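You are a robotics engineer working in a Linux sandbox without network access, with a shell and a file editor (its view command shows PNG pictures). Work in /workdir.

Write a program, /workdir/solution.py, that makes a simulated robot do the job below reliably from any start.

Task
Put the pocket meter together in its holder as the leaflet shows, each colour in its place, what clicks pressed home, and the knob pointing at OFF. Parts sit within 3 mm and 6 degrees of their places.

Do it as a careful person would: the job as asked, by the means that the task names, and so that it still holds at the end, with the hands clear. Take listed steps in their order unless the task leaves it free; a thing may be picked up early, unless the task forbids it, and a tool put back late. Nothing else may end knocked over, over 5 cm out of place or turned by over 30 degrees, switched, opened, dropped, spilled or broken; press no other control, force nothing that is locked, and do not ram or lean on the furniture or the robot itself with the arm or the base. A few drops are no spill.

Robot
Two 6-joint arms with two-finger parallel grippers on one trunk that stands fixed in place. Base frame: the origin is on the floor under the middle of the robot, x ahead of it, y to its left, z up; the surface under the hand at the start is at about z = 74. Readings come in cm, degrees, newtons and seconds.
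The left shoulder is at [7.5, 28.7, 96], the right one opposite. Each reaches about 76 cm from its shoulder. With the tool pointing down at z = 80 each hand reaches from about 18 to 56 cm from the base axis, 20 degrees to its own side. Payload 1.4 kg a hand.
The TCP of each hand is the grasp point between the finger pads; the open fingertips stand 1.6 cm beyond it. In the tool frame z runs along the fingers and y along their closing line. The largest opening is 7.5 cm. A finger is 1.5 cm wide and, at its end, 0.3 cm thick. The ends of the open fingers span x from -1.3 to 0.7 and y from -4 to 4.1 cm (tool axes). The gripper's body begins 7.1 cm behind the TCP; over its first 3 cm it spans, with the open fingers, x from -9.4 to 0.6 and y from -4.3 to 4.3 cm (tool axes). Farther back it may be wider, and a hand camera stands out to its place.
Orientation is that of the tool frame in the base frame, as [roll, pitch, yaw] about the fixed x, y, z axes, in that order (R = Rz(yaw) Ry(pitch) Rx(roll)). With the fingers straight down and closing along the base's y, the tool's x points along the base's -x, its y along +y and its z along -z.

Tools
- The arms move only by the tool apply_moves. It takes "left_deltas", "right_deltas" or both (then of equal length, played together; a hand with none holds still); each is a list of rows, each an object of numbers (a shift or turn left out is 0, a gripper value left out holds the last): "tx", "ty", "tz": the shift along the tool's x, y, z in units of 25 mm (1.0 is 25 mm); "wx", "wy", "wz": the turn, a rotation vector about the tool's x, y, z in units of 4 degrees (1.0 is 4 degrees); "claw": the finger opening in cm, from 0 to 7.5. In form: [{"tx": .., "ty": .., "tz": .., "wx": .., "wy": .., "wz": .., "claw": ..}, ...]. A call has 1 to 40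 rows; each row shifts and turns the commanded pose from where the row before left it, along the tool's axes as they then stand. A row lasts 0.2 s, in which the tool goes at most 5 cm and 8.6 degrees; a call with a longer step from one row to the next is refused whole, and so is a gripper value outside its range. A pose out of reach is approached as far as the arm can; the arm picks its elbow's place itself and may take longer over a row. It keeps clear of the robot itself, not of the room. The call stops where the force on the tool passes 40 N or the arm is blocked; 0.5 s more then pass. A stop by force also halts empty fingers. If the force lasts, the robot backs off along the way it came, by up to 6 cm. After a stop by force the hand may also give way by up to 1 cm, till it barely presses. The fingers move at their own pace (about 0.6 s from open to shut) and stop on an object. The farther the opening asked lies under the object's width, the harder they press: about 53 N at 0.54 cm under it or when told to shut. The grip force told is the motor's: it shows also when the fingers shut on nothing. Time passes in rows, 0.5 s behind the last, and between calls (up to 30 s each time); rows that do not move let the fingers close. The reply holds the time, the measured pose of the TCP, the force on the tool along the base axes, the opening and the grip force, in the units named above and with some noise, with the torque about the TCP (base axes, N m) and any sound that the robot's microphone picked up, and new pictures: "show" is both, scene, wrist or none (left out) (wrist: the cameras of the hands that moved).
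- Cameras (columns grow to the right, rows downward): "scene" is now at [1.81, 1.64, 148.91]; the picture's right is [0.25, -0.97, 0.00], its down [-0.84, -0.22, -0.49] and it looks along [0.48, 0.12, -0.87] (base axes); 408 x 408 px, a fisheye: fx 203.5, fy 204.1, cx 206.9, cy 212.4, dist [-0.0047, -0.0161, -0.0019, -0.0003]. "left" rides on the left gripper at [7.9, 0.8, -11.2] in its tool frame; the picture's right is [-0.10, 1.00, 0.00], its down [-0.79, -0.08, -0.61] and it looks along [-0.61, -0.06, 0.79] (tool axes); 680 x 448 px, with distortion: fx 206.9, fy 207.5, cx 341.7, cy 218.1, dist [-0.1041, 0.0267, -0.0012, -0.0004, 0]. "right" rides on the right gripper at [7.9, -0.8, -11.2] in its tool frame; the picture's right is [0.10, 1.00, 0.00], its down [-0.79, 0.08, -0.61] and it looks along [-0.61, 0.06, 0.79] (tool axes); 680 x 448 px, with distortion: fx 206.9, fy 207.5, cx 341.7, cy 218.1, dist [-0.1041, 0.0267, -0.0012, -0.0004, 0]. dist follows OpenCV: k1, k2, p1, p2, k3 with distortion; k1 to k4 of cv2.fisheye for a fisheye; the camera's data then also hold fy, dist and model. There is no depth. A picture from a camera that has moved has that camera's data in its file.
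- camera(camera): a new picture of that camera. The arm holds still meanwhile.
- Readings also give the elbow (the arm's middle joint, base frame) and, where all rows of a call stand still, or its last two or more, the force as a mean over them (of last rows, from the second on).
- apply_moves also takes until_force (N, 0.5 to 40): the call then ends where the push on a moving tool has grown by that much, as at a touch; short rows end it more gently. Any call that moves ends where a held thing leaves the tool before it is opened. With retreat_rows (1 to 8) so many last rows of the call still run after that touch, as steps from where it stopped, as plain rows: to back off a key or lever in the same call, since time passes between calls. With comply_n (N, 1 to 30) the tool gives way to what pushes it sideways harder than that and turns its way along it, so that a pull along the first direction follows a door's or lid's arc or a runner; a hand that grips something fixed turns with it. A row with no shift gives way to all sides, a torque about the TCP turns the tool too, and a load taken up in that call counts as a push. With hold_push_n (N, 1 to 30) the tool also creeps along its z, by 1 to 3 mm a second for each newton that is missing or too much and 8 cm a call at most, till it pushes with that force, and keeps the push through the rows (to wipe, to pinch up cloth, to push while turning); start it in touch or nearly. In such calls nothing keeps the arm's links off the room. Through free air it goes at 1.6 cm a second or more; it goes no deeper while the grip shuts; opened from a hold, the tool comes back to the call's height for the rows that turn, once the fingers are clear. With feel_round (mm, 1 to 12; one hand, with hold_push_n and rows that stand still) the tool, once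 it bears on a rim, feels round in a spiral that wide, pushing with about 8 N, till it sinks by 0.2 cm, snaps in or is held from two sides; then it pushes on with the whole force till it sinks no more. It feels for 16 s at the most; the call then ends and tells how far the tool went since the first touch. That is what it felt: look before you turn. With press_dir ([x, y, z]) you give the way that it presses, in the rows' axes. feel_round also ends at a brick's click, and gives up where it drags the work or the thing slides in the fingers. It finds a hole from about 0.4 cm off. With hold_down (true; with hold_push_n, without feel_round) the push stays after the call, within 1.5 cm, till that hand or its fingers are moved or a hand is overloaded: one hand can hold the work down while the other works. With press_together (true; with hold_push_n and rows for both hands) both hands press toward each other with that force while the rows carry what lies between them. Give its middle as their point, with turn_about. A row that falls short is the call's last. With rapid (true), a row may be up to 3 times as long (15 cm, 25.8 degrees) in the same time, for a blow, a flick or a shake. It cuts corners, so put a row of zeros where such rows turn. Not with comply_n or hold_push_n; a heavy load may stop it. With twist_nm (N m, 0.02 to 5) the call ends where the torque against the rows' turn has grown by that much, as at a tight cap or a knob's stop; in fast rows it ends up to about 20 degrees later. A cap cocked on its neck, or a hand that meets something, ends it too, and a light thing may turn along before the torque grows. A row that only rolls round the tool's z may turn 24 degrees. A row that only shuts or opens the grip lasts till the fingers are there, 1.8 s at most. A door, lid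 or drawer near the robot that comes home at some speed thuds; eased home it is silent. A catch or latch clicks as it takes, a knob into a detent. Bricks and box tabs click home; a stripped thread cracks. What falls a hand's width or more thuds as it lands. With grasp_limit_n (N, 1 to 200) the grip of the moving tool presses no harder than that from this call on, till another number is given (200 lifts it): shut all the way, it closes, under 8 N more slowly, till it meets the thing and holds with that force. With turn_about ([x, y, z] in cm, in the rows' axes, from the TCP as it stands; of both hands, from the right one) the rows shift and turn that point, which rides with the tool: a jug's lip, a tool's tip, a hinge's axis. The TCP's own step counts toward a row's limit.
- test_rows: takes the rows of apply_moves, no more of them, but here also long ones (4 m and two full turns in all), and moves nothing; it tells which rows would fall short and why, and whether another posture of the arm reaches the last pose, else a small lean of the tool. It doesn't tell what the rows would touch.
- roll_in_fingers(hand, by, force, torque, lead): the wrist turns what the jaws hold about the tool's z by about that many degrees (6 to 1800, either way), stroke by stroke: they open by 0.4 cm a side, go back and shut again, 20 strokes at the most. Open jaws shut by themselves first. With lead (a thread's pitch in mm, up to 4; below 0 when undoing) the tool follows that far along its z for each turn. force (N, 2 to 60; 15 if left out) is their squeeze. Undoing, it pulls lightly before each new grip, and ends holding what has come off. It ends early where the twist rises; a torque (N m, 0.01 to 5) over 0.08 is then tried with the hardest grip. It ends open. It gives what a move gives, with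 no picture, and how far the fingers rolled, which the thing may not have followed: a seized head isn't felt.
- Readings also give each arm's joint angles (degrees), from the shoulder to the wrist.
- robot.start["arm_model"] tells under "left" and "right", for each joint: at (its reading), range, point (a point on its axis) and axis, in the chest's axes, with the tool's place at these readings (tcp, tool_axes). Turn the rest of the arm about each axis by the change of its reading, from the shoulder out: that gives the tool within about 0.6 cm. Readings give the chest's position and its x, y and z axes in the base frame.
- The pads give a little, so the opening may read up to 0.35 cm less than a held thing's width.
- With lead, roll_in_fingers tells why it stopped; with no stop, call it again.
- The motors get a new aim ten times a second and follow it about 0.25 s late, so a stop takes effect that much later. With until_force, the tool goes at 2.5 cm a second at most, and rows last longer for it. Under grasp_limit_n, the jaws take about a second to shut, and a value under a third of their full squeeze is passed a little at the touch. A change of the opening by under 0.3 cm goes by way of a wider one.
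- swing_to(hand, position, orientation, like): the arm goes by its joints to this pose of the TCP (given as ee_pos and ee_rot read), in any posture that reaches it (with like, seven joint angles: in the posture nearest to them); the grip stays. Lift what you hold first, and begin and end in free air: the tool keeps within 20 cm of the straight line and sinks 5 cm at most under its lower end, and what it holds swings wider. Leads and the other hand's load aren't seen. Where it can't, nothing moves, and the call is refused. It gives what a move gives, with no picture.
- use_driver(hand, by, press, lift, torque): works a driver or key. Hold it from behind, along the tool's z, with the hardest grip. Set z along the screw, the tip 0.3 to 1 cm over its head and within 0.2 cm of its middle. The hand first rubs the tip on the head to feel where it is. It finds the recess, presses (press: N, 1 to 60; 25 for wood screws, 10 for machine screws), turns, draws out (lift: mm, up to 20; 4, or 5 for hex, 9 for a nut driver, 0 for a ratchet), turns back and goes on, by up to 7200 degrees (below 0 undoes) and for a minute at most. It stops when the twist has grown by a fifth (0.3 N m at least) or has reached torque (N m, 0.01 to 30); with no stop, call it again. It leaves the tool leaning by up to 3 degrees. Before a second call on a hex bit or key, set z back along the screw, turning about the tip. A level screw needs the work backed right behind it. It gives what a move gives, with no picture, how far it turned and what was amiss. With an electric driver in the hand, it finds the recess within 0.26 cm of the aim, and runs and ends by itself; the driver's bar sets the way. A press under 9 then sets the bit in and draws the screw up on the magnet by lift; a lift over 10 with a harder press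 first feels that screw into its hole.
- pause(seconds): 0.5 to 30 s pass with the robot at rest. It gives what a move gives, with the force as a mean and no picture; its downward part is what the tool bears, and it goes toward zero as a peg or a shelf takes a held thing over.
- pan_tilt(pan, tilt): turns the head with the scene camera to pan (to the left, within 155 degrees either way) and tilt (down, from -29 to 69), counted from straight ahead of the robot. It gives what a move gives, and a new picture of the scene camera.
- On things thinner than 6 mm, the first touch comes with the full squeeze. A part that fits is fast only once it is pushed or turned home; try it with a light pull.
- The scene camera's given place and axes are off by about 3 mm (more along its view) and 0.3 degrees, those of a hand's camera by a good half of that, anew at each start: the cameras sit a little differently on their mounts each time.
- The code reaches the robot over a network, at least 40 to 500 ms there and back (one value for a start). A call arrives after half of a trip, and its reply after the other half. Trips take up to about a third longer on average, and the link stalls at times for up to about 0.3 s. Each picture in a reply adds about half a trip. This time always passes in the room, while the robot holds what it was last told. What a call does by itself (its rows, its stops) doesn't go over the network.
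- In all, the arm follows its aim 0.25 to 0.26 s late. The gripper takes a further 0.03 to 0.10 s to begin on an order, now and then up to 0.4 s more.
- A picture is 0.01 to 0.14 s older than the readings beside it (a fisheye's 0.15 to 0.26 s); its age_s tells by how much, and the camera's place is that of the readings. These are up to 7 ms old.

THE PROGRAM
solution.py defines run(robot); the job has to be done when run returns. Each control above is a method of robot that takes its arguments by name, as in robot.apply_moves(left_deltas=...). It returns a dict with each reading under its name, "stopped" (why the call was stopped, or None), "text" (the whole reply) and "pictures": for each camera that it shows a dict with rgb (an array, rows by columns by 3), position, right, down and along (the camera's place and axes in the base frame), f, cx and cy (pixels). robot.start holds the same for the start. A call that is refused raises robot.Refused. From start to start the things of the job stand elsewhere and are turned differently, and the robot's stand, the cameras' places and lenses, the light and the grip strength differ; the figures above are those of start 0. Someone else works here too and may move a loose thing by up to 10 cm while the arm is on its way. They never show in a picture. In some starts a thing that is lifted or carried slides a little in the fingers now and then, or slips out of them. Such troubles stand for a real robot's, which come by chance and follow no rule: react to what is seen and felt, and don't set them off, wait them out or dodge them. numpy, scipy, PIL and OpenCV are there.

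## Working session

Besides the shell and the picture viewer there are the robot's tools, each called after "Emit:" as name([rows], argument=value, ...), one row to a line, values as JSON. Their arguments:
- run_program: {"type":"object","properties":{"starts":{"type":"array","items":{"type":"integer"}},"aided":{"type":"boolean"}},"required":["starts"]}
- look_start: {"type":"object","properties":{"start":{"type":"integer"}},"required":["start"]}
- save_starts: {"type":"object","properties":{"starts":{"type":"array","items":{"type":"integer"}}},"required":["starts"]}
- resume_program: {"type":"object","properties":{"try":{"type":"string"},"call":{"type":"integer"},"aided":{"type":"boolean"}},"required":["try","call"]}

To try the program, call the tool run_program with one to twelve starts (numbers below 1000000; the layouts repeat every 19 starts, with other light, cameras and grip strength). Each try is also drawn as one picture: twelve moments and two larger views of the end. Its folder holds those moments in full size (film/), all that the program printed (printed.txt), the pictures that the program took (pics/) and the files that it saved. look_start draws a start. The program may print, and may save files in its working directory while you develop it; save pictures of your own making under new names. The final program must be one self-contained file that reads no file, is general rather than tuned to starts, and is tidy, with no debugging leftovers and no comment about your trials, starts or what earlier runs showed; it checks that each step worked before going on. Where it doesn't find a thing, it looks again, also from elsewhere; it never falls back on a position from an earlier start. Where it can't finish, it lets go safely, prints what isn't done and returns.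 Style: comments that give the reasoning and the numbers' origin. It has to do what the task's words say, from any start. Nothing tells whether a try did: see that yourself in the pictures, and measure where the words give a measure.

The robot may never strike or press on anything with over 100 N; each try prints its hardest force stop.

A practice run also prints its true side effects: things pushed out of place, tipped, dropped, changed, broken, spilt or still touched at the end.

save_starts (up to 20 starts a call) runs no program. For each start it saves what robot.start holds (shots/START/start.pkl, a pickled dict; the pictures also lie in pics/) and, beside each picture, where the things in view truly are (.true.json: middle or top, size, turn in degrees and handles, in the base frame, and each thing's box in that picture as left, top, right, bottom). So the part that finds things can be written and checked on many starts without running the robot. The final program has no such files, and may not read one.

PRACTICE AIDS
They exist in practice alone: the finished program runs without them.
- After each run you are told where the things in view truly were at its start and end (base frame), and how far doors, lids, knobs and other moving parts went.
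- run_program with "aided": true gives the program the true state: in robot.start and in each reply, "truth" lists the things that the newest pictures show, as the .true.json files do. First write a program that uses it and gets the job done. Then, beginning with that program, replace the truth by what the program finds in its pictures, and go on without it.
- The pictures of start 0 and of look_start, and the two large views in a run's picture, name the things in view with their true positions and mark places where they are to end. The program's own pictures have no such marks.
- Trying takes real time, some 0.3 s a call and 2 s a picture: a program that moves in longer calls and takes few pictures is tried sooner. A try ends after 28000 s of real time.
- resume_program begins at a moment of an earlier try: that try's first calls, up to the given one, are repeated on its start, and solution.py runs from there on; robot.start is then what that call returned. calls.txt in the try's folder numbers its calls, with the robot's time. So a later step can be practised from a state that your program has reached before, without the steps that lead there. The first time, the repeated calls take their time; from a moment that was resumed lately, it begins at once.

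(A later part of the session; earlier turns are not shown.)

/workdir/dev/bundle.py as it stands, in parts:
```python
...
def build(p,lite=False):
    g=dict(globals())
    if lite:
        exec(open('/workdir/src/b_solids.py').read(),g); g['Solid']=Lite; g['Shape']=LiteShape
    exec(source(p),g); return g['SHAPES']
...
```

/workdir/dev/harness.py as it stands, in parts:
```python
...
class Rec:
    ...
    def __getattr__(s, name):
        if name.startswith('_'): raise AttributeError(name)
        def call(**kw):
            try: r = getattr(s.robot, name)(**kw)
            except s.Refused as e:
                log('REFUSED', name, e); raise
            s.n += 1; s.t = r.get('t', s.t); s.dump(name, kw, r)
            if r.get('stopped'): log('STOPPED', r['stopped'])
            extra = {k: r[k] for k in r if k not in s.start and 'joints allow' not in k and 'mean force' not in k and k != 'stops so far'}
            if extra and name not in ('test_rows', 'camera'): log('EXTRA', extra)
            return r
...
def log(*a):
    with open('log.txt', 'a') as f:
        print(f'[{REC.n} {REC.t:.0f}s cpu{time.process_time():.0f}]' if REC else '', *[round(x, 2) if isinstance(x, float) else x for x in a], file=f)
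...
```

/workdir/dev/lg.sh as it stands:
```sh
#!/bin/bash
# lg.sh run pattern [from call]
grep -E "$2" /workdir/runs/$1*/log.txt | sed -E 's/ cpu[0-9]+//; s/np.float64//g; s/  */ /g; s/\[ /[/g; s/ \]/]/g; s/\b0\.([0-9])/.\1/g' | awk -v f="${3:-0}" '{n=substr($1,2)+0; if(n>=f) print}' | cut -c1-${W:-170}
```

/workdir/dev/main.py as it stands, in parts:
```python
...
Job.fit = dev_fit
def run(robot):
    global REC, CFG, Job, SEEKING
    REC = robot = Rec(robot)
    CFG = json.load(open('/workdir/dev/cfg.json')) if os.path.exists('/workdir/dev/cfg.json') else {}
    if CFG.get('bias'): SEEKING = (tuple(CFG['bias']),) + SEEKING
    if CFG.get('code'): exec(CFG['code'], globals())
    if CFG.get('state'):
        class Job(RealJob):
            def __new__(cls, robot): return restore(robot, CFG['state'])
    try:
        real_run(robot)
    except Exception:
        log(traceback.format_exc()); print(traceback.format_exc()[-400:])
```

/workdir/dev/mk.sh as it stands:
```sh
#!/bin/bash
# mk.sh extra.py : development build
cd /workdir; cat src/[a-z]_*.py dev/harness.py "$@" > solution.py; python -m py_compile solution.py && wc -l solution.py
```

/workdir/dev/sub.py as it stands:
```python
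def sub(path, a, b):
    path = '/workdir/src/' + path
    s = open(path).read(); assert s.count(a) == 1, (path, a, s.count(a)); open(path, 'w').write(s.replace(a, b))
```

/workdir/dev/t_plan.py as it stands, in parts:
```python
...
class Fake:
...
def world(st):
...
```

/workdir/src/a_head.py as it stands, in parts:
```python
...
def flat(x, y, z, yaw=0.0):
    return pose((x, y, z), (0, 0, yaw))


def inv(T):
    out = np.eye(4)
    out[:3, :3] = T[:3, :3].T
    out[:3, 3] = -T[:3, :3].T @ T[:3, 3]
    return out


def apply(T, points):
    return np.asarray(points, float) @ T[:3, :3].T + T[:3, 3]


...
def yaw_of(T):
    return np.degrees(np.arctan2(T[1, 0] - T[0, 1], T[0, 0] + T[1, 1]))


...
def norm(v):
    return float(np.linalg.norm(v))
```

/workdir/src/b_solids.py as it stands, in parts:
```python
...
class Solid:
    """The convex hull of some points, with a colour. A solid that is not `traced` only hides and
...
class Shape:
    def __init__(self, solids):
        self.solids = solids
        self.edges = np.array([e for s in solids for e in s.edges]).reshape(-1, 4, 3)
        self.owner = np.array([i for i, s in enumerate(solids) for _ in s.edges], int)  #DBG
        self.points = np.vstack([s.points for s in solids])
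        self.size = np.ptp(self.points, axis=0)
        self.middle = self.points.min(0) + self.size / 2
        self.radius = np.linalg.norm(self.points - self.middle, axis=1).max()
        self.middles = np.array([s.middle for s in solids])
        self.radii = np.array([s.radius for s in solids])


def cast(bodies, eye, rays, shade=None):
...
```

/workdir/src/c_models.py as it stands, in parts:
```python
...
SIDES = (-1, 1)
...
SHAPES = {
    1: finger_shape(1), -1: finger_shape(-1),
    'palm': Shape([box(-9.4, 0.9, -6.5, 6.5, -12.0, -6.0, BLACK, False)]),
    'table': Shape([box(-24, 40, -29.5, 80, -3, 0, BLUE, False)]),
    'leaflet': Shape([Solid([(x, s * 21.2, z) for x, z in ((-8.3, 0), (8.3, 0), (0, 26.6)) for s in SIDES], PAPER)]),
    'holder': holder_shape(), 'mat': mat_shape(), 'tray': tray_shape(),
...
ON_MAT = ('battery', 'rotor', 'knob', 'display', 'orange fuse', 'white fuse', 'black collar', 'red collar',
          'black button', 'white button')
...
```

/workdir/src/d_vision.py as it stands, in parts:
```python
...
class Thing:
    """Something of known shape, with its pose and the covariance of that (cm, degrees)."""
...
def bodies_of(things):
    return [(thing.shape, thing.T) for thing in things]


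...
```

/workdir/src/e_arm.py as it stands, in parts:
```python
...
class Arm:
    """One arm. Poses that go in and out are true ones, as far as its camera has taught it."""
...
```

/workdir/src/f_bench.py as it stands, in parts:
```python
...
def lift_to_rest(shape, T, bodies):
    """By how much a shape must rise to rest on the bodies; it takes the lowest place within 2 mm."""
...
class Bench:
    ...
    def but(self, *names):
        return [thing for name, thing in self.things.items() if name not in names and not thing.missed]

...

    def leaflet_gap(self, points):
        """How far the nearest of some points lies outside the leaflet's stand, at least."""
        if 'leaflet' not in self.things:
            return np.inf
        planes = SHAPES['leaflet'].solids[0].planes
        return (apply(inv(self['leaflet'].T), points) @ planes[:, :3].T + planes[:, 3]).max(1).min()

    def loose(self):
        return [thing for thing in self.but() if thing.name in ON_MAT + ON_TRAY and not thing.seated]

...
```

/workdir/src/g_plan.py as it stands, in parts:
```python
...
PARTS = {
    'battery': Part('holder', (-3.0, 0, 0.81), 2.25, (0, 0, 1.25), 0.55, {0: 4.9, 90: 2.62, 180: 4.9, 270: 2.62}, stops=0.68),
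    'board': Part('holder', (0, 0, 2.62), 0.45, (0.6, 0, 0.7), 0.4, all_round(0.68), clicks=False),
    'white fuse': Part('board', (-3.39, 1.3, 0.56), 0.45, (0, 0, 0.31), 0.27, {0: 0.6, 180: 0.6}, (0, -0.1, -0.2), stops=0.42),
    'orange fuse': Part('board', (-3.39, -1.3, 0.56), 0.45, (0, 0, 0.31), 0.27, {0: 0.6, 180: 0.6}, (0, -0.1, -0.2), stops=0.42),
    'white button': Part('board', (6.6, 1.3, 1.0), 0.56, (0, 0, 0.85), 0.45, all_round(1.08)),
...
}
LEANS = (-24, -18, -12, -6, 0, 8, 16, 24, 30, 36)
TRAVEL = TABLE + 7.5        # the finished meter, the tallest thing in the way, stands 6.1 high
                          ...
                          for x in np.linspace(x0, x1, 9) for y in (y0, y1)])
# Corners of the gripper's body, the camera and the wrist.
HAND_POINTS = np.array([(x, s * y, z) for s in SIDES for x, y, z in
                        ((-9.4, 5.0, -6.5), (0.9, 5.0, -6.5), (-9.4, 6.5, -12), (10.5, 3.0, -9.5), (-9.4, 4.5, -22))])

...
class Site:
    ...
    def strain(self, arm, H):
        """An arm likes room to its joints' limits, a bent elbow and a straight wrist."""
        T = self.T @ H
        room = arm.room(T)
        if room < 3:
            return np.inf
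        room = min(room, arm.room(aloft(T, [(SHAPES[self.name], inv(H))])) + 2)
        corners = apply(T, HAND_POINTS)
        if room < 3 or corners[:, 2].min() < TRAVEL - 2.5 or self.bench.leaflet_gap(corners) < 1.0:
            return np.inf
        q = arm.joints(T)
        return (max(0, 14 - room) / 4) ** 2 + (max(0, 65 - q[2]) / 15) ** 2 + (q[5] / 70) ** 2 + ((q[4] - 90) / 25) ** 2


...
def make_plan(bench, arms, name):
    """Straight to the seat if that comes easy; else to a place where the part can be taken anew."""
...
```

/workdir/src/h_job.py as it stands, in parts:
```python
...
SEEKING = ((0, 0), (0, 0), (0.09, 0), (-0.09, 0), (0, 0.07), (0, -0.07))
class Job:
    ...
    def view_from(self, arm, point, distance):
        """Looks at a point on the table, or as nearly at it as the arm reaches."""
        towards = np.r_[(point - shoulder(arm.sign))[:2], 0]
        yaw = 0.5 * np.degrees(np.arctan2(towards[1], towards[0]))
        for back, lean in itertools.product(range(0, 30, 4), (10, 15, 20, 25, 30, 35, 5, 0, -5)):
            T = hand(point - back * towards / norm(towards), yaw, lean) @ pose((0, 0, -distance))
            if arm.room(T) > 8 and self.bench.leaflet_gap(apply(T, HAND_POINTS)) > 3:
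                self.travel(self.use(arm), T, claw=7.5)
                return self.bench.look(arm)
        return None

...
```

Emit:
resume_program(try="020_start122", call=145)

```text
start 122: the program ran to its end; ended at 1424 s after 477 calls; force stops 0; side effects: none; picture: runs/022_start122/film.png
truly, at the start (base frame, cm): meter board middle [47.8, 17.7, 77.1], turned -91.0 degrees; display block middle [50.7, -10.3, 75.5], turned -107.0 degrees; switch rotor middle [44.1, -3.8, 75.5], turned -86.0 degrees; block battery middle [50.3, -3.6, 75.6], turned -86.0 degrees; white fuse middle [34.1, -7.4, 75.9], turned -86.0 degrees; orange fuse middle [33.8, -3.4, 75.9], turned -86.0 degrees; white button middle [40.7, -9.0, 75.5], turned 39.0 degrees; black button middle [35.5, -9.9, 75.5], turned -175.0 degrees; meter front shell middle [47.9, 26.4, 75.7], turned -91.0 degrees; range knob middle [34.4, -14.9, 75.9], turned 80.0 degrees; black socket collar middle [39.2, -14.1, 75.3], turned -86.0 degrees; red socket collar middle [40.1, -5.1, 75.3], turned -113.0 degrees; parts board middle [47.9, 22.2, 74.9], turned -91.0 degrees; remote control middle [39.5, -60.5, 74.8], turned -88.0 degrees; meter back shell middle [53.5, 8.0, 75.8], turned -90.0 degrees; parts board middle [42.4, -8.9, 75.0], turned -86.0 degrees
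truly, at the end (base frame, cm): meter board middle [53.5, 8.0, 78.7], turned -88.0 degrees; display block middle [50.4, -9.8, 75.5], turned -110.0 degrees; switch rotor middle [44.1, -3.0, 75.5], turned -89.0 degrees; white fuse middle [50.0, 9.1, 78.0], turned -88.0 degrees; orange fuse middle [34.3, -3.7, 75.1], turned -90.0 degrees; white button middle [40.5, -8.1, 75.5], turned 37.0 degrees; black button middle [35.2, -8.7, 75.5], turned -178.0 degrees; meter front shell middle [47.9, 26.4, 75.7], turned -91.0 degrees; range knob middle [33.8, -13.6, 75.9], turned 77.0 degrees; black socket collar middle [38.8, -13.1, 75.3], turned -89.0 degrees; red socket collar middle [40.0, -4.2, 75.3], turned -116.0 degrees; remote control middle [39.5, -60.5, 74.8], turned -88.0 degrees; folded grey t-shirt middle [51.9, -38.7, 76.9], turned -89.0 degrees; folded grey t-shirt middle [52.6, -38.4, 74.9], turned -91.0 degrees; mended tuner middle [55.4, -60.0, 74.9], turned -2.0 degrees; parts board middle [47.9, 22.2, 74.9], turned -91.0 degrees
Stopped at orange fuse: no arm can take it from where it lies.
Not in place: orange fuse, white button, black button, rotor, display, front shell, knob, black collar, red collar.
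```

```bash
cd /workdir; W=140 dev/lg.sh 022 'PLAN|  in |press|height|SEAT|EXTRA|BACK|CAME|RESTORE|STOP|review seated board|SLID' | head -48
```

```text
[145 0s] PLAN orange fuse True ('left', (3.3), 'yaw', 4, 0, 'lean', 8, 1.0, -.1, array([50.2, 6.2, 77.3]))
[147 287s] review seated board .14 .23 [.02 .01 .18 -.21 1.49 .13]
[161 310s] review seated board .08 .19 [.03 -.4 -.28 -2.15 1.66 -.58]
[163 316s] review seated board .12 .22 [.07 -.19 .11 -1.25 .92 -1.79]
[165 322s] review seated board .12 .22 [.04 -.19 .07 -1.96 1.16 -1.71]
[176 341s] review seated board .13 .28 [.09 -.26 -.03 -7.78 3.39 .05]
[178 347s] review seated board .12 .16 [.06 -.27 .09 .35 .63 -2.3]
[182 356s] review seated board .11 .18 [.1 -.23 .28 -1.82 -.01 .63]
[184 362s] review seated board .12 .14 [.09 .06 .18 -1.72 .84 .82]
[185 369s] in [.3 -.08 1.06 -.46 -.61 .55] [-5.0, 3.9, 7.9] .53 False
[187 370s] review seated board .13 .18 [.08 -.19 .27 -.96 -1.02 -1.51]
[197 387s] review seated board .13 .17 [.13 .06 .19 -3.27 .65 1.25]
[202 398s] review seated board .1 .18 [.11 -.01 .26 -3.82 2.14 2.04]
[203 405s] in [.26 -.21 1.08 -.66 -.64 .89] [-7.1, 5.0, 9.4] .53 False
[205 406s] review seated board .1 .16 [.12 .02 .27 -1.72 1.24 1.12]
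[206 413s] in [.25 -.2 1.12 -.55 -.46 .9] [-6.7, 3.8, 9.6] .53 False
[208 415s] review seated board .1 .12 [.03 .02 -.16 -1.16 3. .99]
[210 421s] review seated board .12 .17 [.11 .04 .2 -2.64 1.71 1.42]
[211 429s] in [.34 -.17 1.11 -.35 .03 1.] [-6.6, 3.7, 8.6] .53 False
[213 430s] review seated board .11 .16 [.13 .08 .31 -1.31 .55 1.71]
[218 440s] review seated board .1 .16 [.14 .04 .25 -2.11 1.24 1.76]
[223 450s] review seated board .09 .17 [.11 .03 .27 -3.39 1.64 1.55]
[224 459s] in [.19 -.14 1.12 -.24 .06 1.05] [-6.9, 4.1, 8.2] .53 False
[226 460s] review seated board .09 .16 [.11 .04 .28 -1.39 1.1 1.26]
[229 468s] review seated board .12 .12 [.03 0. .07 .47 .08 -.16]
[230 476s] in [.31 -.21 1.15 -.13 .18 1.1] [-1.5, 2.2, 10.4] .53 False
[232 478s] review seated board .11 .17 [.13 .07 .32 -2.48 .74 1.68]
[235 485s] review seated board .09 .13 [0. -.02 .23 .11 -2.66 .82]
[236 493s] in [.32 -.1 1.14 -.1 .4 1.04] [-6.7, 4.0, 9.1] .53 False
[238 494s] review seated board .1 .18 [.17 .04 .28 -3.33 .48 2.01]
[238 494s] BACK orange fuse
[240 503s] review seated board .11 .2 [-0. -.13 -.37 2.19 3.86 .81]
[253 524s] in [-.13 .23 .28 .83 .38 .02] [-2.1, 2.4, 5.1] .53 False
[256 528s] PLAN orange fuse True ('left', (4.7), 'yaw', 3, 0, 'lean', 24, 1.0, -.1, array([50.3, 6.2, 77.3]))
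[258 532s] review seated board .17 .21 [.13 -.27 .26 .22 -.26 -1.24]
[260 540s] review seated board .06 .07 [0. .01 .14 .13 .58 -.13]
[265 548s] review seated board .06 .08 [-0. .03 .15 -.18 .53 -.6]
[268 555s] review seated board .08 .14 [.08 -.03 .37 -1.06 -1.22 .44]
[270 562s] review seated board .09 .14 [.06 -.03 .3 -.68 -.1 1.72]
[277 576s] review seated board .11 .14 [.05 -0. .22 -.61 .31 1.42]
[278 585s] in [.38 -.16 1.15 -.33 -1. .36] [-6.3, 2.7, 9.4] .5 False
[280 586s] review seated board .09 .13 [.06 .02 .28 -1.27 -.11 1.21]
[281 595s] in [.29 -.15 1.16 -.28 -1.07 .5] [-6.1, 3.3, 9.6] .5 False
[283 597s] review seated board .08 .14 [.04 .01 .19 .07 -1.05 .95]
[284 605s] in [.3 -.15 1.13 -.27 -.99 .62] [-7.2, 4.4, 10.1] .5 False
[286 607s] review seated board .09 .13 [.03 -.03 .12 .88 1.3 .47]
[295 624s] review seated board .11 .15 [.05 .03 .25 -.27 .15 .74]
[297 631s] review seated board .1 .16 [.06 -.01 .37 0. 1.15 .79]
```

```bash
cd /workdir && ls runs/022_start122/pics | head -4; ls runs/022_start122/pics | wc -l; sed -n '140,150p' runs/022_start122/calls.txt | cut -c1-150; python - <<'E'
from PIL import Image
import glob
fs=[f for f in sorted(glob.glob('/workdir/runs/022_start122/pics/*left.png'))]
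print(fs[:8])
W=Image.new('RGB',(1360,896))
for k,f in enumerate([fs[1],fs[4],fs[5],fs[-1]]): W.paste(Image.open(f).rotate(180),(k%2*680,k//2*448))
W.save('/tmp/a.png')
E
```

```text
174_left.json
174_left.png
176_left.json
176_left.png
228
140 275.1 s camera
141 278.5 s apply_moves
142 279.4 s apply_moves
143 280.4 s apply_moves
144 283.1 s apply_moves
145 283.2 s camera
146 287.4 s apply_moves
147 287.5 s camera
148 290.9 s apply_moves
149 290.9 s camera
150 294.0 s apply_moves
['/workdir/runs/022_start122/pics/174_left.png', '/workdir/runs/022_start122/pics/176_left.png', '/workdir/runs/022_start122/pics/178_left.png', '/workdir/runs/022_start122/pics/188_left.png', '/workdir/runs/022_start122/pics/192_left.png', '/workdir/runs/022_start122/pics/194_left.png', '/workdir/runs/022_start122/pics/196_left.png', '/workdir/runs/022_start122/pics/208_left.png']
```

View /tmp/a.png

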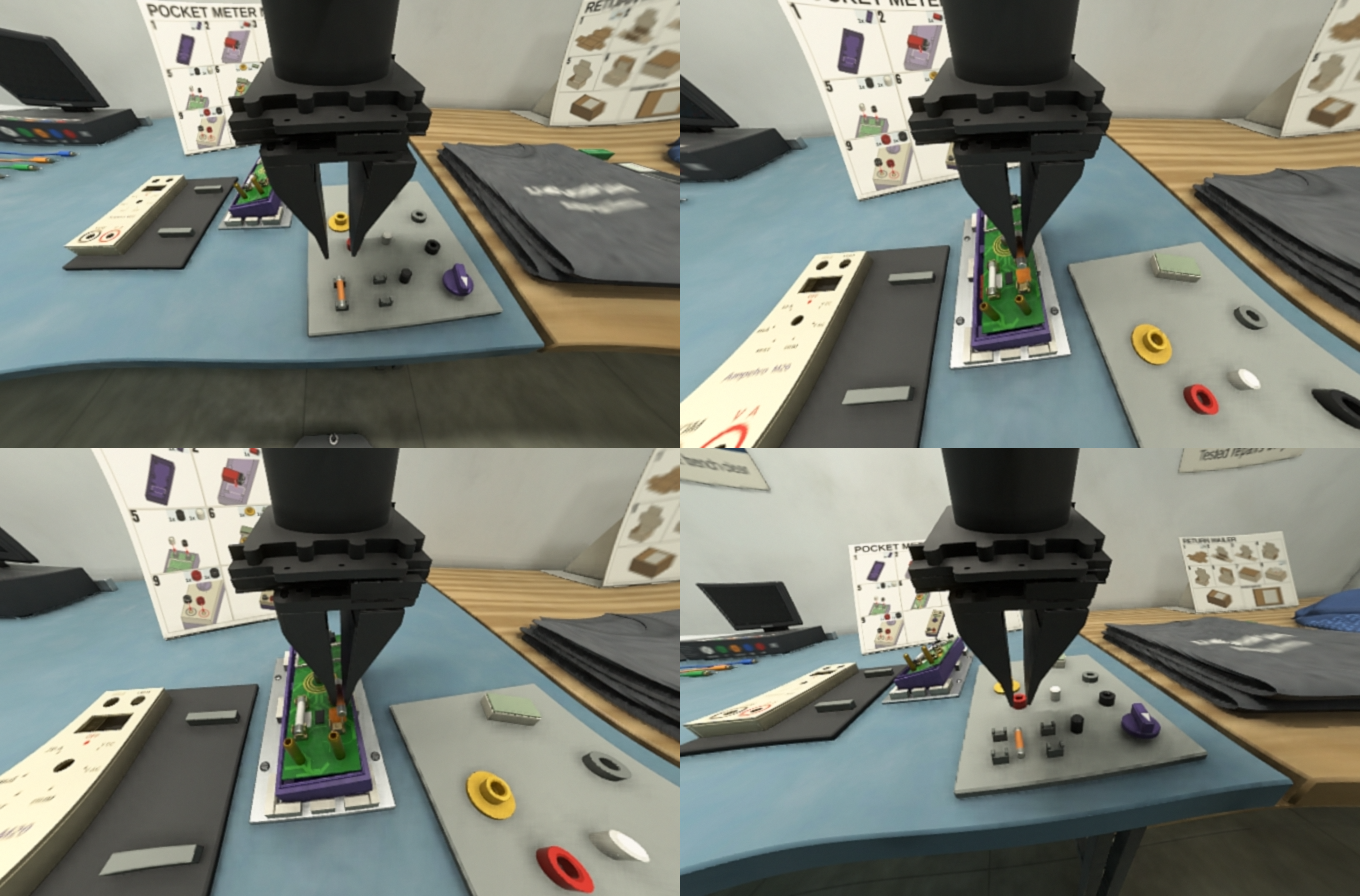

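```bash
cd /workdir && python - <<'E'
s=open('dev/harness.py').read()
s=s.replace("        def call(**kw):\n","        def call(**kw):\n            if s.n > globals().get('CFG', {}).get('maxcalls', 640): raise RuntimeError('too many calls')\n")
open('dev/harness.py','w').write(s)
s=open('dev/main.py').read()
s=s.replace("    if CFG.get('bias'): SEEKING = (tuple(CFG['bias']),) + SEEKING\n","").replace(", Job, SEEKING",", Job")
s=s.replace("def run(robot):","""real_insert = Job.insert
def dev_insert(job, name, plan, offset):
    if plan.final and name in CFG.get('bias', {}):
        offset = np.array(CFG['bias'].pop(name)); log('BIAS', name, offset)
    return real_insert(job, name, plan, offset)
Job.insert = dev_insert
def run(robot):""")
open('dev/main.py','w').write(s)
E
echo '{"upto":4,"maxcalls":210,"bias":{"battery":[0.19,0,0],"white fuse":[-0.15,0,0],"orange fuse":[0.2,0,0]}}' > dev/cfg.json; bash dev/mk.sh dev/main.py
```

```text
1803 solution.py
```

Emit:
run_program(starts=[128])

```text
start 128: the program ran to its end; ended at 269 s after 134 calls; force stops 0; side effects: none; picture: runs/023_start128/film.png
truly, at the start (base frame, cm): meter board middle [38.1, 20.9, 77.1], turned -75.0 degrees; display block middle [36.0, -8.8, 75.5], turned -2.0 degrees; switch rotor middle [35.9, -0.6, 75.5], turned -91.0 degrees; block battery middle [43.2, -6.2, 75.6], turned -152.0 degrees; white fuse middle [25.7, -6.6, 75.9], turned -87.0 degrees; orange fuse middle [25.6, -2.6, 75.9], turned -87.0 degrees; white button middle [25.5, -15.2, 75.5], turned -87.0 degrees; black button middle [43.7, -16.1, 75.5], turned 151.0 degrees; meter front shell middle [35.8, 29.3, 75.7], turned -75.0 degrees; range knob middle [36.3, -13.7, 76.0], turned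 -87.0 degrees; black socket collar middle [30.6, -2.4, 75.3], turned -52.0 degrees; red socket collar middle [30.8, -16.8, 75.3], turned 130.0 degrees; parts board middle [34.0, -8.3, 75.0], turned -87.0 degrees; meter back shell middle [43.5, 8.0, 75.8], turned -90.0 degrees; parts board middle [36.9, 25.2, 74.9], turned -75.0 degrees; folded grey t-shirt middle [41.9, -38.7, 76.9], turned -89.0 degrees
truly, at the end (base frame, cm): meter board middle [43.4, 8.1, 77.9], turned -90.0 degrees; display block middle [36.0, -8.7, 75.5], turned -2.0 degrees; switch rotor middle [35.9, -0.5, 75.5], turned -91.0 degrees; white fuse middle [40.0, 9.4, 77.6], turned -90.0 degrees; orange fuse middle [40.0, 6.8, 77.6], turned -90.0 degrees; white button middle [25.5, -15.2, 75.5], turned -88.0 degrees; black button middle [43.7, -16.1, 75.5], turned 151.0 degrees; meter front shell middle [35.8, 29.3, 75.7], turned -75.0 degrees; range knob middle [36.2, -13.6, 76.0], turned -88.0 degrees; black socket collar middle [30.6, -2.3, 75.3], turned -52.0 degrees; red socket collar middle [30.8, -16.7, 75.3], turned 130.0 degrees; remote control middle [29.5, -60.5, 74.8], turned -88.0 degrees; folded grey t-shirt middle [41.9, -38.7, 76.9], turned -89.0 degrees; folded grey t-shirt middle [42.6, -38.4, 74.9], turned -91.0 degrees; mended tuner middle [45.3, -60.0, 74.9], turned -2.0 degrees; parts board middle [36.9, 25.2, 74.9], turned -75.0 degrees
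Stopped at white button: upto.
Not in place: white button, black button, rotor, display, front shell, knob, black collar, red collar.
```

```bash
cd /workdir; python dev/ins.py 023;  W=110 dev/lg.sh 023 'BIAS|  in |press|height|EXTRA|BACK|CAME|RESTORE|STOP' | head -48
```

```text
== battery
  128@18 r16 3m| 9m4l(-1.5,-.3,3.5) p7(1.1) h3.5 p12(-3.7)* S.67/.68(.3,-.3,.7;-1,1)
== board
  128@45 l8 5m| 5m3l(-.5,.6,-1.0) h.6 S.66/.66(.6,.7,.6;-0,-0)
== white fuse
  128@66 l-12 4m|
  128@74 l0 3m| 5m3l(-.5,.4,1.5) p7(.5) h2.2 p12(-.6) p17(-1.4) p3(.6) p17(-1.9) p3(.1) p17(-3.4)* S.63/.64(-1.0,-.1,-1.2;0,1)
== orange fuse
  128@103 l0 4m| 5m3l(-1.1,.2,.5) p7(-.9) h.8 p12(-1.8) p17(-2.8) p3(-.4) p17(-3.0) p3(-.7) p17(-4.0)* S.69/.69(-.3,.2,-.9;-0,2)
[28 82s] BIAS battery [.19 0. 0.]
[38 100s] in [-.15 -.03 .35 -.37 .89 -.04] [-2.9, -3.4, 4.7] 2.58 False
[39 101s] press7 [.01 -.13 .11 -.66 .98 -.07] [-2.0, -1.6, 8.6] 2.58 False
[40 101s] height .35
[41 104s] EXTRA {'heard': 'snap'}
[41 104s] press12 [-.05 -.19 -.37 -.83 1.14 .16] [-2.5, -2.2, 13.1] 2.58 True
[62 144s] in [-.05 .06 -.1 .23 .36 -.09] [-4.7, 3.5, 4.0] .75 False
[63 144s] height .06
[84 183s] BIAS white fuse [-.15 0. 0.]
[89 192s] in [-.05 .04 .15 .11 .44 .09] [-2.9, 2.3, 5.0] .51 False
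[90 194s] press7 [-.18 .1 .05 .29 .4 .1] [.5, -.1, 9.5] .51 False
[91 194s] height .22
[92 197s] press12 [-.18 .11 -.06 .36 .42 .15] [.1, .7, 14.3] .51 False
[93 199s] press17 [-.18 .15 -.14 .46 .4 .15] [1.7, -.7, 19.3] .51 False
[95 202s] press3 [.34 -.01 .06 .01 -.66 .37] [-9.7, 3.2, 4.2] .51 False
[96 203s] press17 [.19 .07 -.19 .22 -.24 .38] [-3.1, 1.0, 19.1] .51 False
[98 206s] press3 [-.55 .06 .01 .1 1.43 .04] [5.0, 1.6, 6.9] .51 False
[99 208s] EXTRA {'heard': 'snap'}
[99 208s] press17 [-.24 .1 -.34 .37 .65 .14] [1.8, -.3, 19.3] .51 True
[114 233s] BIAS orange fuse [.2 0. 0.]
[119 242s] in [-.11 .02 .05 .22 .68 .04] [-4.7, 1.4, 4.5] .53 False
[120 244s] press7 [.11 .09 -.09 .43 .63 .03] [-.1, .0, 8.8] .53 False
[121 244s] height .08
[122 246s] press12 [.09 .1 -.18 .45 .66 .26] [-.3, .3, 14.3] .53 False
[123 248s] press17 [.07 .15 -.28 .58 .66 .26] [-.8, -.8, 19.0] .53 False
[125 251s] press3 [.44 -.04 -.04 .21 -.14 .37] [-9.3, .9, 2.9] .53 False
[126 253s] press17 [.28 .06 -.3 .47 .25 .27] [-1.0, -.3, 18.9] .53 False
[128 256s] press3 [-.45 -.01 -.07 .33 1.77 .05] [4.3, -.4, 5.5] .53 False
[129 258s] EXTRA {'heard': 'snap'}
[129 258s] press17 [-.13 .02 -.4 .57 1.02 .05] [-.6, .8, 18.7] .53 True
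```

```bash
cd /workdir && for r in 019_start23 020_start122 020_start131 022_start122 023_start128; do echo $r $(tail -1 runs/$r/log.txt | cut -c1-22); done; ps aux --sort=-%cpu | head -4 | cut -c1-150; echo '{}' > dev/cfg.json; rm -rf old/src024; cp -r src old/src024
```

```text
019_start23 [134 299s cpu86] f
020_start122 [410 796s cpu191]
020_start131 [354 786s cpu176]
022_start122 [622 1424s cpu521]
023_start128 [134 269s cpu69] f
USER       PID %CPU %MEM    VSZ   RSS TTY      STAT START   TIME COMMAND
root      5765  0.5  0.0      0     0 ?        I    Dec21   0:58 [kdamond.0]
root         1  0.4  0.3  68360 13904 ?        S<Ll Dec21   2:20 /process_api --firecracker-init --addr 0.0.0.0:2024 --max-ws-buffer-size 32768 --bloc
```

Emit:
run_program(starts=[137,146,138])

```text
start 137: the program ran to its end; ended at 593 s after 315 calls; force stops 0; side effects: none; picture: runs/024_start137/film.png
truly, at the start (base frame, cm): meter board middle [41.2, 22.3, 77.1], turned -87.0 degrees; display block middle [42.6, -11.9, 75.5], turned 36.0 degrees; switch rotor middle [32.5, 1.1, 75.5], turned -14.0 degrees; block battery middle [41.8, -0.7, 75.6], turned -90.0 degrees; white fuse middle [25.4, -3.3, 75.9], turned -90.0 degrees; orange fuse middle [25.4, 0.7, 75.9], turned -90.0 degrees; white button middle [28.1, -7.2, 75.5], turned 160.0 degrees; black button middle [22.9, -10.5, 75.5], turned -32.0 degrees; meter front shell middle [40.8, 31.0, 75.7], turned -87.0 degrees; range knob middle [35.7, -8.3, 75.9], turned 35.0 degrees; black socket collar middle [37.8, -4.3, 75.3], turned -3.0 degrees; red socket collar middle [34.0, -4.5, 75.3], turned 77.0 degrees; parts board middle [33.6, -5.4, 75.0], turned -90.0 degrees; meter back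 shell middle [38.5, 13.0, 75.8], turned -90.0 degrees; parts board middle [41.0, 26.8, 74.9], turned -87.0 degrees; folded grey t-shirt middle [36.9, -33.7, 76.9], turned -89.0 degrees
truly, at the end (base frame, cm): meter board middle [38.5, 13.1, 77.9], turned -90.0 degrees; display block middle [42.6, 13.1, 77.5], turned 90.0 degrees; white button middle [45.1, 14.4, 78.3], turned -155.0 degrees; black button middle [45.1, 11.8, 78.3], turned 27.0 degrees; meter front shell middle [38.5, 13.1, 77.7], turned -90.0 degrees; range knob middle [39.1, 13.1, 79.0], turned -90.0 degrees; black socket collar middle [31.9, 14.3, 79.1], turned 7.0 degrees; red socket collar middle [31.9, 11.7, 79.1], turned 92.0 degrees; remote control middle [24.5, -55.5, 74.8], turned -88.0 degrees; folded grey t-shirt middle [36.9, -33.7, 76.9], turned -89.0 degrees; mended tuner middle [40.4, -55.0, 74.9], turned -2.0 degrees; folded grey t-shirt middle [37.6, -33.4, 74.9], turned -91.0 degrees; parts board middle [41.0, 26.8, 74.9], turned -87.0 degrees; battery pack middle [50.7, -58.0, 74.8], turned -94.0 degrees; meter back shell middle [38.5, 13.1, 75.8], turned -90.0 degrees
The meter is together, with the knob at OFF.

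start 146: the program ran to its end; ended at 53 s after 17 calls; force stops 0; side effects: none; picture: runs/024_start146/film.png
truly, at the start (base frame, cm): meter board middle [42.8, 22.5, 77.1], turned -118.0 degrees; display block middle [58.8, -8.8, 75.5], turned -138.0 degrees; switch rotor middle [45.9, 1.1, 75.5], turned -32.0 degrees; block battery middle [57.5, -2.6, 75.6], turned -100.0 degrees; white fuse middle [41.0, -4.7, 75.9], turned -89.0 degrees; orange fuse middle [40.9, -0.7, 75.9], turned -89.0 degrees; white button middle [40.9, -10.3, 75.5], turned 140.0 degrees; black button middle [45.3, -5.1, 75.5], turned 59.0 degrees; meter front shell middle [47.0, 30.1, 75.7], turned -118.0 degrees; range knob middle [52.6, -2.2, 75.9], turned 1.0 degrees; black socket collar middle [53.0, -6.1, 75.3], turned 138.0 degrees; red socket collar middle [44.8, -9.6, 75.3], turned 95.0 degrees; parts board middle [49.2, -6.5, 75.0], turned -89.0 degrees; meter back shell middle [48.5, 8.0, 75.8], turned -90.0 degrees; parts board middle [45.0, 26.4, 74.9], turned -118.0 degrees; folded grey t-shirt middle [46.9, -38.7, 76.9], turned -89.0 degrees
truly, at the end (base frame, cm): meter board middle [42.8, 22.5, 77.1], turned -118.0 degrees; display block middle [58.8, -8.8, 75.5], turned -138.0 degrees; switch rotor middle [45.9, 1.1, 75.5], turned -32.0 degrees; block battery middle [57.5, -2.6, 75.6], turned -100.0 degrees; white fuse middle [41.0, -4.7, 75.9], turned -89.0 degrees; orange fuse middle [40.9, -0.7, 75.9], turned -89.0 degrees; white button middle [40.9, -10.3, 75.5], turned 140.0 degrees; black button middle [45.3, -5.1, 75.5], turned 59.0 degrees; meter front shell middle [47.0, 30.1, 75.7], turned -118.0 degrees; range knob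 middle [52.6, -2.2, 75.9], turned 1.0 degrees; black socket collar middle [53.0, -6.1, 75.3], turned 138.0 degrees; red socket collar middle [44.8, -9.6, 75.3], turned 95.0 degrees; remote control middle [34.5, -60.5, 74.8], turned -88.0 degrees; folded grey t-shirt middle [46.9, -38.7, 76.9], turned -89.0 degrees; folded grey t-shirt middle [47.6, -38.4, 74.9], turned -91.0 degrees; mended tuner middle [50.3, -60.0, 74.9], turned -2.0 degrees
Stopped at battery: no arm can take it from where it lies.
Not in place: battery, board, white fuse, orange fuse, white button, black button, rotor, display, front shell, knob, black collar, red collar.

start 138: the program ran to its end; ended at 732 s after 364 calls; force stops 0; side effects: none; picture: runs/024_start138/film.png
truly, at the start (base frame, cm): meter board middle [46.4, 24.9, 77.1], turned -97.0 degrees; display block middle [58.2, -13.0, 75.5], turned -167.0 degrees; switch rotor middle [47.6, -0.8, 75.5], turned 138.0 degrees; block battery middle [55.9, -3.4, 75.6], turned 0.0 degrees; white fuse middle [42.4, -2.8, 75.9], turned -91.0 degrees; orange fuse middle [42.4, 1.2, 75.9], turned -91.0 degrees; black button middle [41.5, 3.7, 75.5], turned -173.0 degrees; meter front shell middle [47.4, 33.6, 75.7], turned -97.0 degrees; range knob middle [52.5, -10.4, 76.0], turned -91.0 degrees; black socket collar middle [41.7, -5.2, 75.3], turned 92.0 degrees; red socket collar middle [53.5, 2.8, 75.3], turned 129.0 degrees; parts board middle [50.6, -4.9, 75.0], turned -91.0 degrees; parts board middle [46.9, 29.4, 74.9], turned -97.0 degrees; meter back shell middle [53.5, 13.0, 75.8], turned -90.0 degrees; folded grey t-shirt middle [51.9, -33.7, 76.9], turned -89.0 degrees; folded grey t-shirt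 middle [52.6, -33.4, 74.9], turned -91.0 degrees
truly, at the end (base frame, cm): meter board middle [53.5, 13.0, 77.9], turned -90.0 degrees; display block middle [57.7, 13.1, 77.5], turned -90.0 degrees; white button middle [60.1, 14.3, 78.3], turned -52.0 degrees; black button middle [60.1, 11.7, 78.3], turned -162.0 degrees; meter front shell middle [53.5, 13.0, 77.7], turned -90.0 degrees; range knob middle [54.1, 13.0, 79.0], turned -90.0 degrees; black socket collar middle [46.9, 14.3, 79.1], turned 124.0 degrees; red socket collar middle [46.9, 11.7, 79.1], turned 128.0 degrees; remote control middle [39.5, -55.5, 74.8], turned -88.0 degrees; folded grey t-shirt middle [51.9, -33.7, 76.9], turned -89.0 degrees; parts board middle [46.9, 29.4, 74.9], turned -97.0 degrees; folded grey t-shirt middle [52.6, -33.4, 74.9], turned -91.0 degrees; mended tuner middle [55.3, -55.0, 74.9], turned -2.0 degrees
The meter is together, with the knob at OFF.
```

```bash
cd /workdir; python dev/ins.py 024 | grep -v "^==" | cut -c1-150;  W=170 dev/lg.sh 024_start146 'furn|look|find|mount'
```

```text
  137@19 l8 6m| 4m2l(-.3,-.2,3.6) p7(-.6)* S.87/.87(-.3,.1,.8;-1,0)
  138@36 l8 7m| 5m3l(-.7,-.4,3.1) p7(1.3) h3.7 p12(-3.9)* S.81/.87(.0,.4,1.3;-3,-0)
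  137@40 l16 3m| 4m2l(-.1,-.2,.1) h.4 S.82/.81(-.5,-.2,1.2;0,0)
  138@62 l16 4m| 8m3l(-.0,-.3,-.8) h.5 S.82/.8(-.0,-.1,.8;-0,-0)
  137@57 l0 4m| 9m3l(-.6,.9,1.6) p7(-.1) h.2 p12(-1.0) p17(-1.4) p3(-.1) p17(-1.1) p3(.2) p17(-1.4) p22(-1.5) S.84/.84(-.2,.4,.5;-0,-2)
  137@92 l24 5m| p7(-.7)* S.73/.72(.4,-.1,-.0;0,1)
  138@85 l8 5m| 9m3l(-1.1,.3,.8) p7(-.7) h1.2 p12(-4.1)* S.8/.81(-.4,.0,-.3;-0,-1)
  137@106 l0 4m| 5m3l(-.5,-.1,2.0) p7(.0) h.8 p12(-2.5)* S.81/.82(-.5,-.2,-.7;-0,1)
  138@113 l8 4m| 4m2l(-.4,.4,.3) p7(-3.9)* S.78/.78(-.4,.3,-.5;-0,0)
  137@129 l16 6m| 7m3l(.2,-.0,-1.1)* S.93/.94(-.9,.4,1.3;-0,-1)
  138@132 l24 4m| 6m3l(-1.5,-.0,-2.0)* S.92/.94(-.9,.2,.5;-1,0)
  137@153 l8 3m| 5m3l(.6,.7,-1.5)* S.58/.55(-.1,.1,-.5;0,1)
  138@153 l30 4m| 8m3l(.5,-.8,-2.4)* S.83/.84(.0,-.2,-.7;1,2)
  137@172 l16 5m| 4m2l(-.7,.3,.0) h.2 S.94/.95(-.7,.1,.9;-0,-0)
  138@176 l16 6m| 12m4l(.1,.2,-1.5) h.1 S.93/.94(-.0,-.1,.8;-0,-0)
  137@191 l24 8m| 7m4l(-.2,.4,-.0) h.2 S.87/.9(-.4,.3,.6;2,-1)
  138@225 l24 7m| 8m3l(-.8,.2,-1.2) h.4 S.88/.92(-.0,.1,.6;1,-2)
  137@218 l8 8m| 5m3l(-1.2,.5,.5)* S.89/.89(-.7,.2,.8;-0,0)
  138@251 l16 4m| 4m2l(-.9,.4,.1) p7(-2.1)* S.88/.88(-.5,.2,.7;-0,-0)
  137@242 l8 6m| SLID 4m2l(.3,1.1,1.8)* S.94/.93(.2,-.2,-.2;-0,-0)
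  138@287 l36
  138@293 l36 3m| 6m3l(.3,-.3,-1.7)* S.86/.89(.1,-.1,-.1;-0,0)
  137@262 l16 5m| 7m4l(.4,-.1,-1.0)* S.82/.87(-.1,.1,.1;2,3)
  138@313 l16 4m| 7m3l(.3,-.0,-1.9)* S.89/.89(-.2,.1,.2;1,2)
  137@286 l16 7m| 8m3l(.4,-.5,-1.1)* S.86/.85(.4,-.2,-1.0;2,2) S.89/.89(-.6,.6,1.1;0,0) S.81/.79(.3,-.2,-.4;-0,0) S.85/.85(.0,-.4,.1;-2,-0) S.77/.71(.
  138@335 l24 6m| SLID 8m4l(.5,-.4,-1.6)* S.86/.86(.4,-.1,-.6;0,2) S.89/.89(-.3,.3,.9;-0,0) S.86/.86(.2,-.0,-.1;-0,0) S.91/.92(-.1,.1,1.3;-0,-1) S.73/
  138@16 r30
  138@18 r30 5m| 4m2l(.4,-.6,-.7)
  138@206 r24 6m| 4m2l(-.2,.6,-.4)
  138@270 r16 4m| 4m2l(-.7,-.1,-.6)
[0 0s] mount left [7.48 .84 -10.79] .85
[0 0s] mount right [7.74 -.87 -11.11] .84
[3 5s] furniture holder .52 .83 [48.6 8.47 74.] .05
[3 5s] furniture mat .79 .79 [49.24 -5.91 74.] 1.33
[3 5s] furniture tray .62 .77 [45.19 26.78 74.] -29.15
[3 5s] furniture leaflet .32 .8 [77.01 16.1 74.] 9.97
[5 11s] look left doubt 31.65 score .82 off [-.05 .13 .28 -.01 -3.04 2.66] {}
[7 14s] look left doubt 4.15 score .79 off [.07 .05 0. -.21 -.05 -.19] {}
[7 14s] find board merit .54 score .74 522 [42.9 22.92 75.81] -28.48 .2 [[.54, .74], [.39, .14]]
[7 14s] find front shell merit .85 score .91 391 [47.03 30.58 74.82] -28.55 .34 [[.85, .91], [.76, .53], [.61, .24], [.61, .36], [.48, .26]]
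[10 27s] look right doubt 33.59 score .86 off [-.06 .26 -.16 -.07 .35 -3.13] {}
[12 31s] look right doubt 3.29 score .82 off [.05 0. .07 -.16 .13 -.1] {}
[12 31s] find battery merit .64 score .83 184 [57.68 -2.14 74.8] -10.75 .16 [[.64, .83], [.45, .54], [.41, .28], [.37, .49]]
[12 31s] find rotor merit .99 score .97 129 [46.06 1.58 74.8] -.0 .04 [[.99, .97]]
[12 31s] find knob merit .72 score .9 133 [52.72 -1.77 74.8] 89.63 .03 [[.72, .9], [.68, .66], [.66, .9], [.62, .88], [.62, .59]]
[12 31s] find display merit .36 score .69 158 [58.95 -8.38 74.8] 132.44 .03 [[.36, .69], [.33, .68], [.3, .22], [.26, .24], [.25, .16]]
[12 31s] find orange fuse merit .59 score .78 63 [41. -.18 75.55] 2.54 .01 [[.59, .78], [.39, .71]]
[12 31s] find white fuse merit .66 score .69 57 [41.11 -4.18 75.55] 3.11 .0 [[.66, .69]]
[12 31s] find black collar merit 1.0 score .9 68 [53.21 -5.62 74.8] .0 .02 [[1.0, .9]]
[12 31s] find red collar merit .85 score .89 77 [44.97 -9.16 74.8] -.0 .02 [[.85, .89]]
[12 31s] find black button merit .88 score .93 41 [45.44 -4.62 74.8] -.0 .02 [[.88, .93]]
[12 31s] find white button merit .56 score .92 58 [41.06 -9.86 74.8] .0 .02 [[.56, .92]]
[14 40s] look right doubt 4.65 score .89 off [-.03 .1 .05 .11 -.14 .13] {}
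[14 40s] find display merit .35 score .68 102 [58.9 -8.35 74.8] 128.72 .01 [[.35, .68], [.32, .35], [.29, .44], [.26, .46], [.24, .41]]
[16 44s] look right doubt 4.73 score .84 off [-.07 .22 .02 .14 .17 .18] {}
[16 44s] find display merit .36 score .59 170 [58.96 -8.38 74.8] 132.47 .03 [[.36, .59], [.34, .23], [.3, .55], [.27, .47], [.27, .26]]
```

```bash
cd /workdir && export OMP_NUM_THREADS=1 OPENBLAS_NUM_THREADS=1 && python - <<'E'
exec(open('dev/sub.py').read())
sub('b_solids.py', "        self.radii = np.array([s.radius for s in solids])\n", "        self.radii = np.array([s.radius for s in solids])\n        self.hull = Solid(self.points, (0, 0, 0), False).planes\n")
a=open('src/f_bench.py').read(); i=a.index("    def leaflet_gap("); j=a.index("    def loose(")
sub('f_bench.py', a[i:j], '''    def clearance(self, points):
        """How far some points keep from all things, at least."""
        return min((apply(inv(thing.T), points) @ thing.shape.hull[:, :3].T + thing.shape.hull[:, 3]).max(1).min()
                   for thing in self.things.values())

''')
sub('g_plan.py', """        corners = apply(T, HAND_POINTS)
        if room < 3 or corners[:, 2].min() < TRAVEL - 2.5 or self.bench.leaflet_gap(corners) < 1.0:
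""", """        if room < 3 or self.bench.clearance(apply(T, HAND_POINTS)) < 1.0:
""")
sub('g_plan.py', """# Corners of the gripper's body, the camera and the wrist.
HAND_POINTS = np.array([(x, s * y, z) for s in SIDES for x, y, z in
""", """# Edges of the gripper's body, the camera and the wrist.
HAND_POINTS = np.array([(x, s * y, z) for s in np.linspace(-1, 1, 5) for x, y, z in
""")
sub('g_plan.py', "24, 30, 36)", "24, 30, 36, 41)")
sub('h_job.py', "self.bench.leaflet_gap(apply(T, HAND_POINTS)) > 3", "self.bench.clearance(apply(T, HAND_POINTS)) > 3")
E
cat > dev/t_mc.py <<'E'
# feasibility with random arm errors; MOVE=1 also displaces the part that is next
exec(open('/workdir/dev/t_plan.py').read().split("if __name__")[0])
rng=np.random.default_rng(int(os.environ.get('SEED',0))); MOVE=int(os.environ.get('MOVE',0))
arms=[Arm(Fake(0),s) for s in('left','right')]
for st in map(int,sys.argv[1:]):
    b=world(st); out=[]; t0=time.time()
    for n,p in PARTS.items():
        S=b[p.base].T@p.seat
        for a in arms: a.errors=np.r_[rng.normal(size=6)*(.7,1,1.2,2,2,2),rng.normal(size=3)*.4,np.zeros(6)]
        if n in b.things:
            if MOVE and n in ON_MAT and 'fuse' not in n:
                for k in range(200):
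                    d=rng.uniform(-10,10,2); T=flat(*d,0)@b[n].T@flat(0,0,0,rng.uniform(-30,30)); T[2,3]=74.8 if n!='knob' else 74.8
                    if norm(d)<10 and (np.abs(apply(inv(b['mat'].T),T[:3,3]))[:2]<(10.5,8.2)).all() and lift_to_rest(SHAPES[n],T,bodies_of(b.but(n)))<.01: b[n].T=T; break
            try:
                for k in range(3):
                    pl=make_plan(b,arms,n)
                    if pl.cost>12 or k>1 or pl.info[7]>36: out.append(f"{n[:7]}:{pl.info[0][0]}{pl.info[1]}/{pl.info[6]}/{pl.info[7]}"+('' if pl.final else '>'))
                    if pl.final: break
                    b[n].T=pl.goal
            except Failure: out.append(f'{n}:NONE{b[n].T[:2,3].round(1)},{yaw_of(b[n].T):.0f}')
        b.things[n]=Thing(n,S); b[n].seated=True
    print(st,round(time.time()-t0),' '.join(out),flush=True)
E
sed -i 's/pl.info\[7\]>36/pl.info[6]>36/' dev/t_mc.py; timeout 560 python dev/t_mc.py 13 13 5 17 8 10 11 4 14 1 7 3
```

```text
13 13 battery:r11.2/41/1.0
13 13 battery:r11.0/41/1.0
5 15 knob:l10.4/41/1.0
17 11 knob:r13.4/24/1.0
8 19 
10 16 
11 18 
4 9 
14 8 
1 14 
7 8 
3 9 
```

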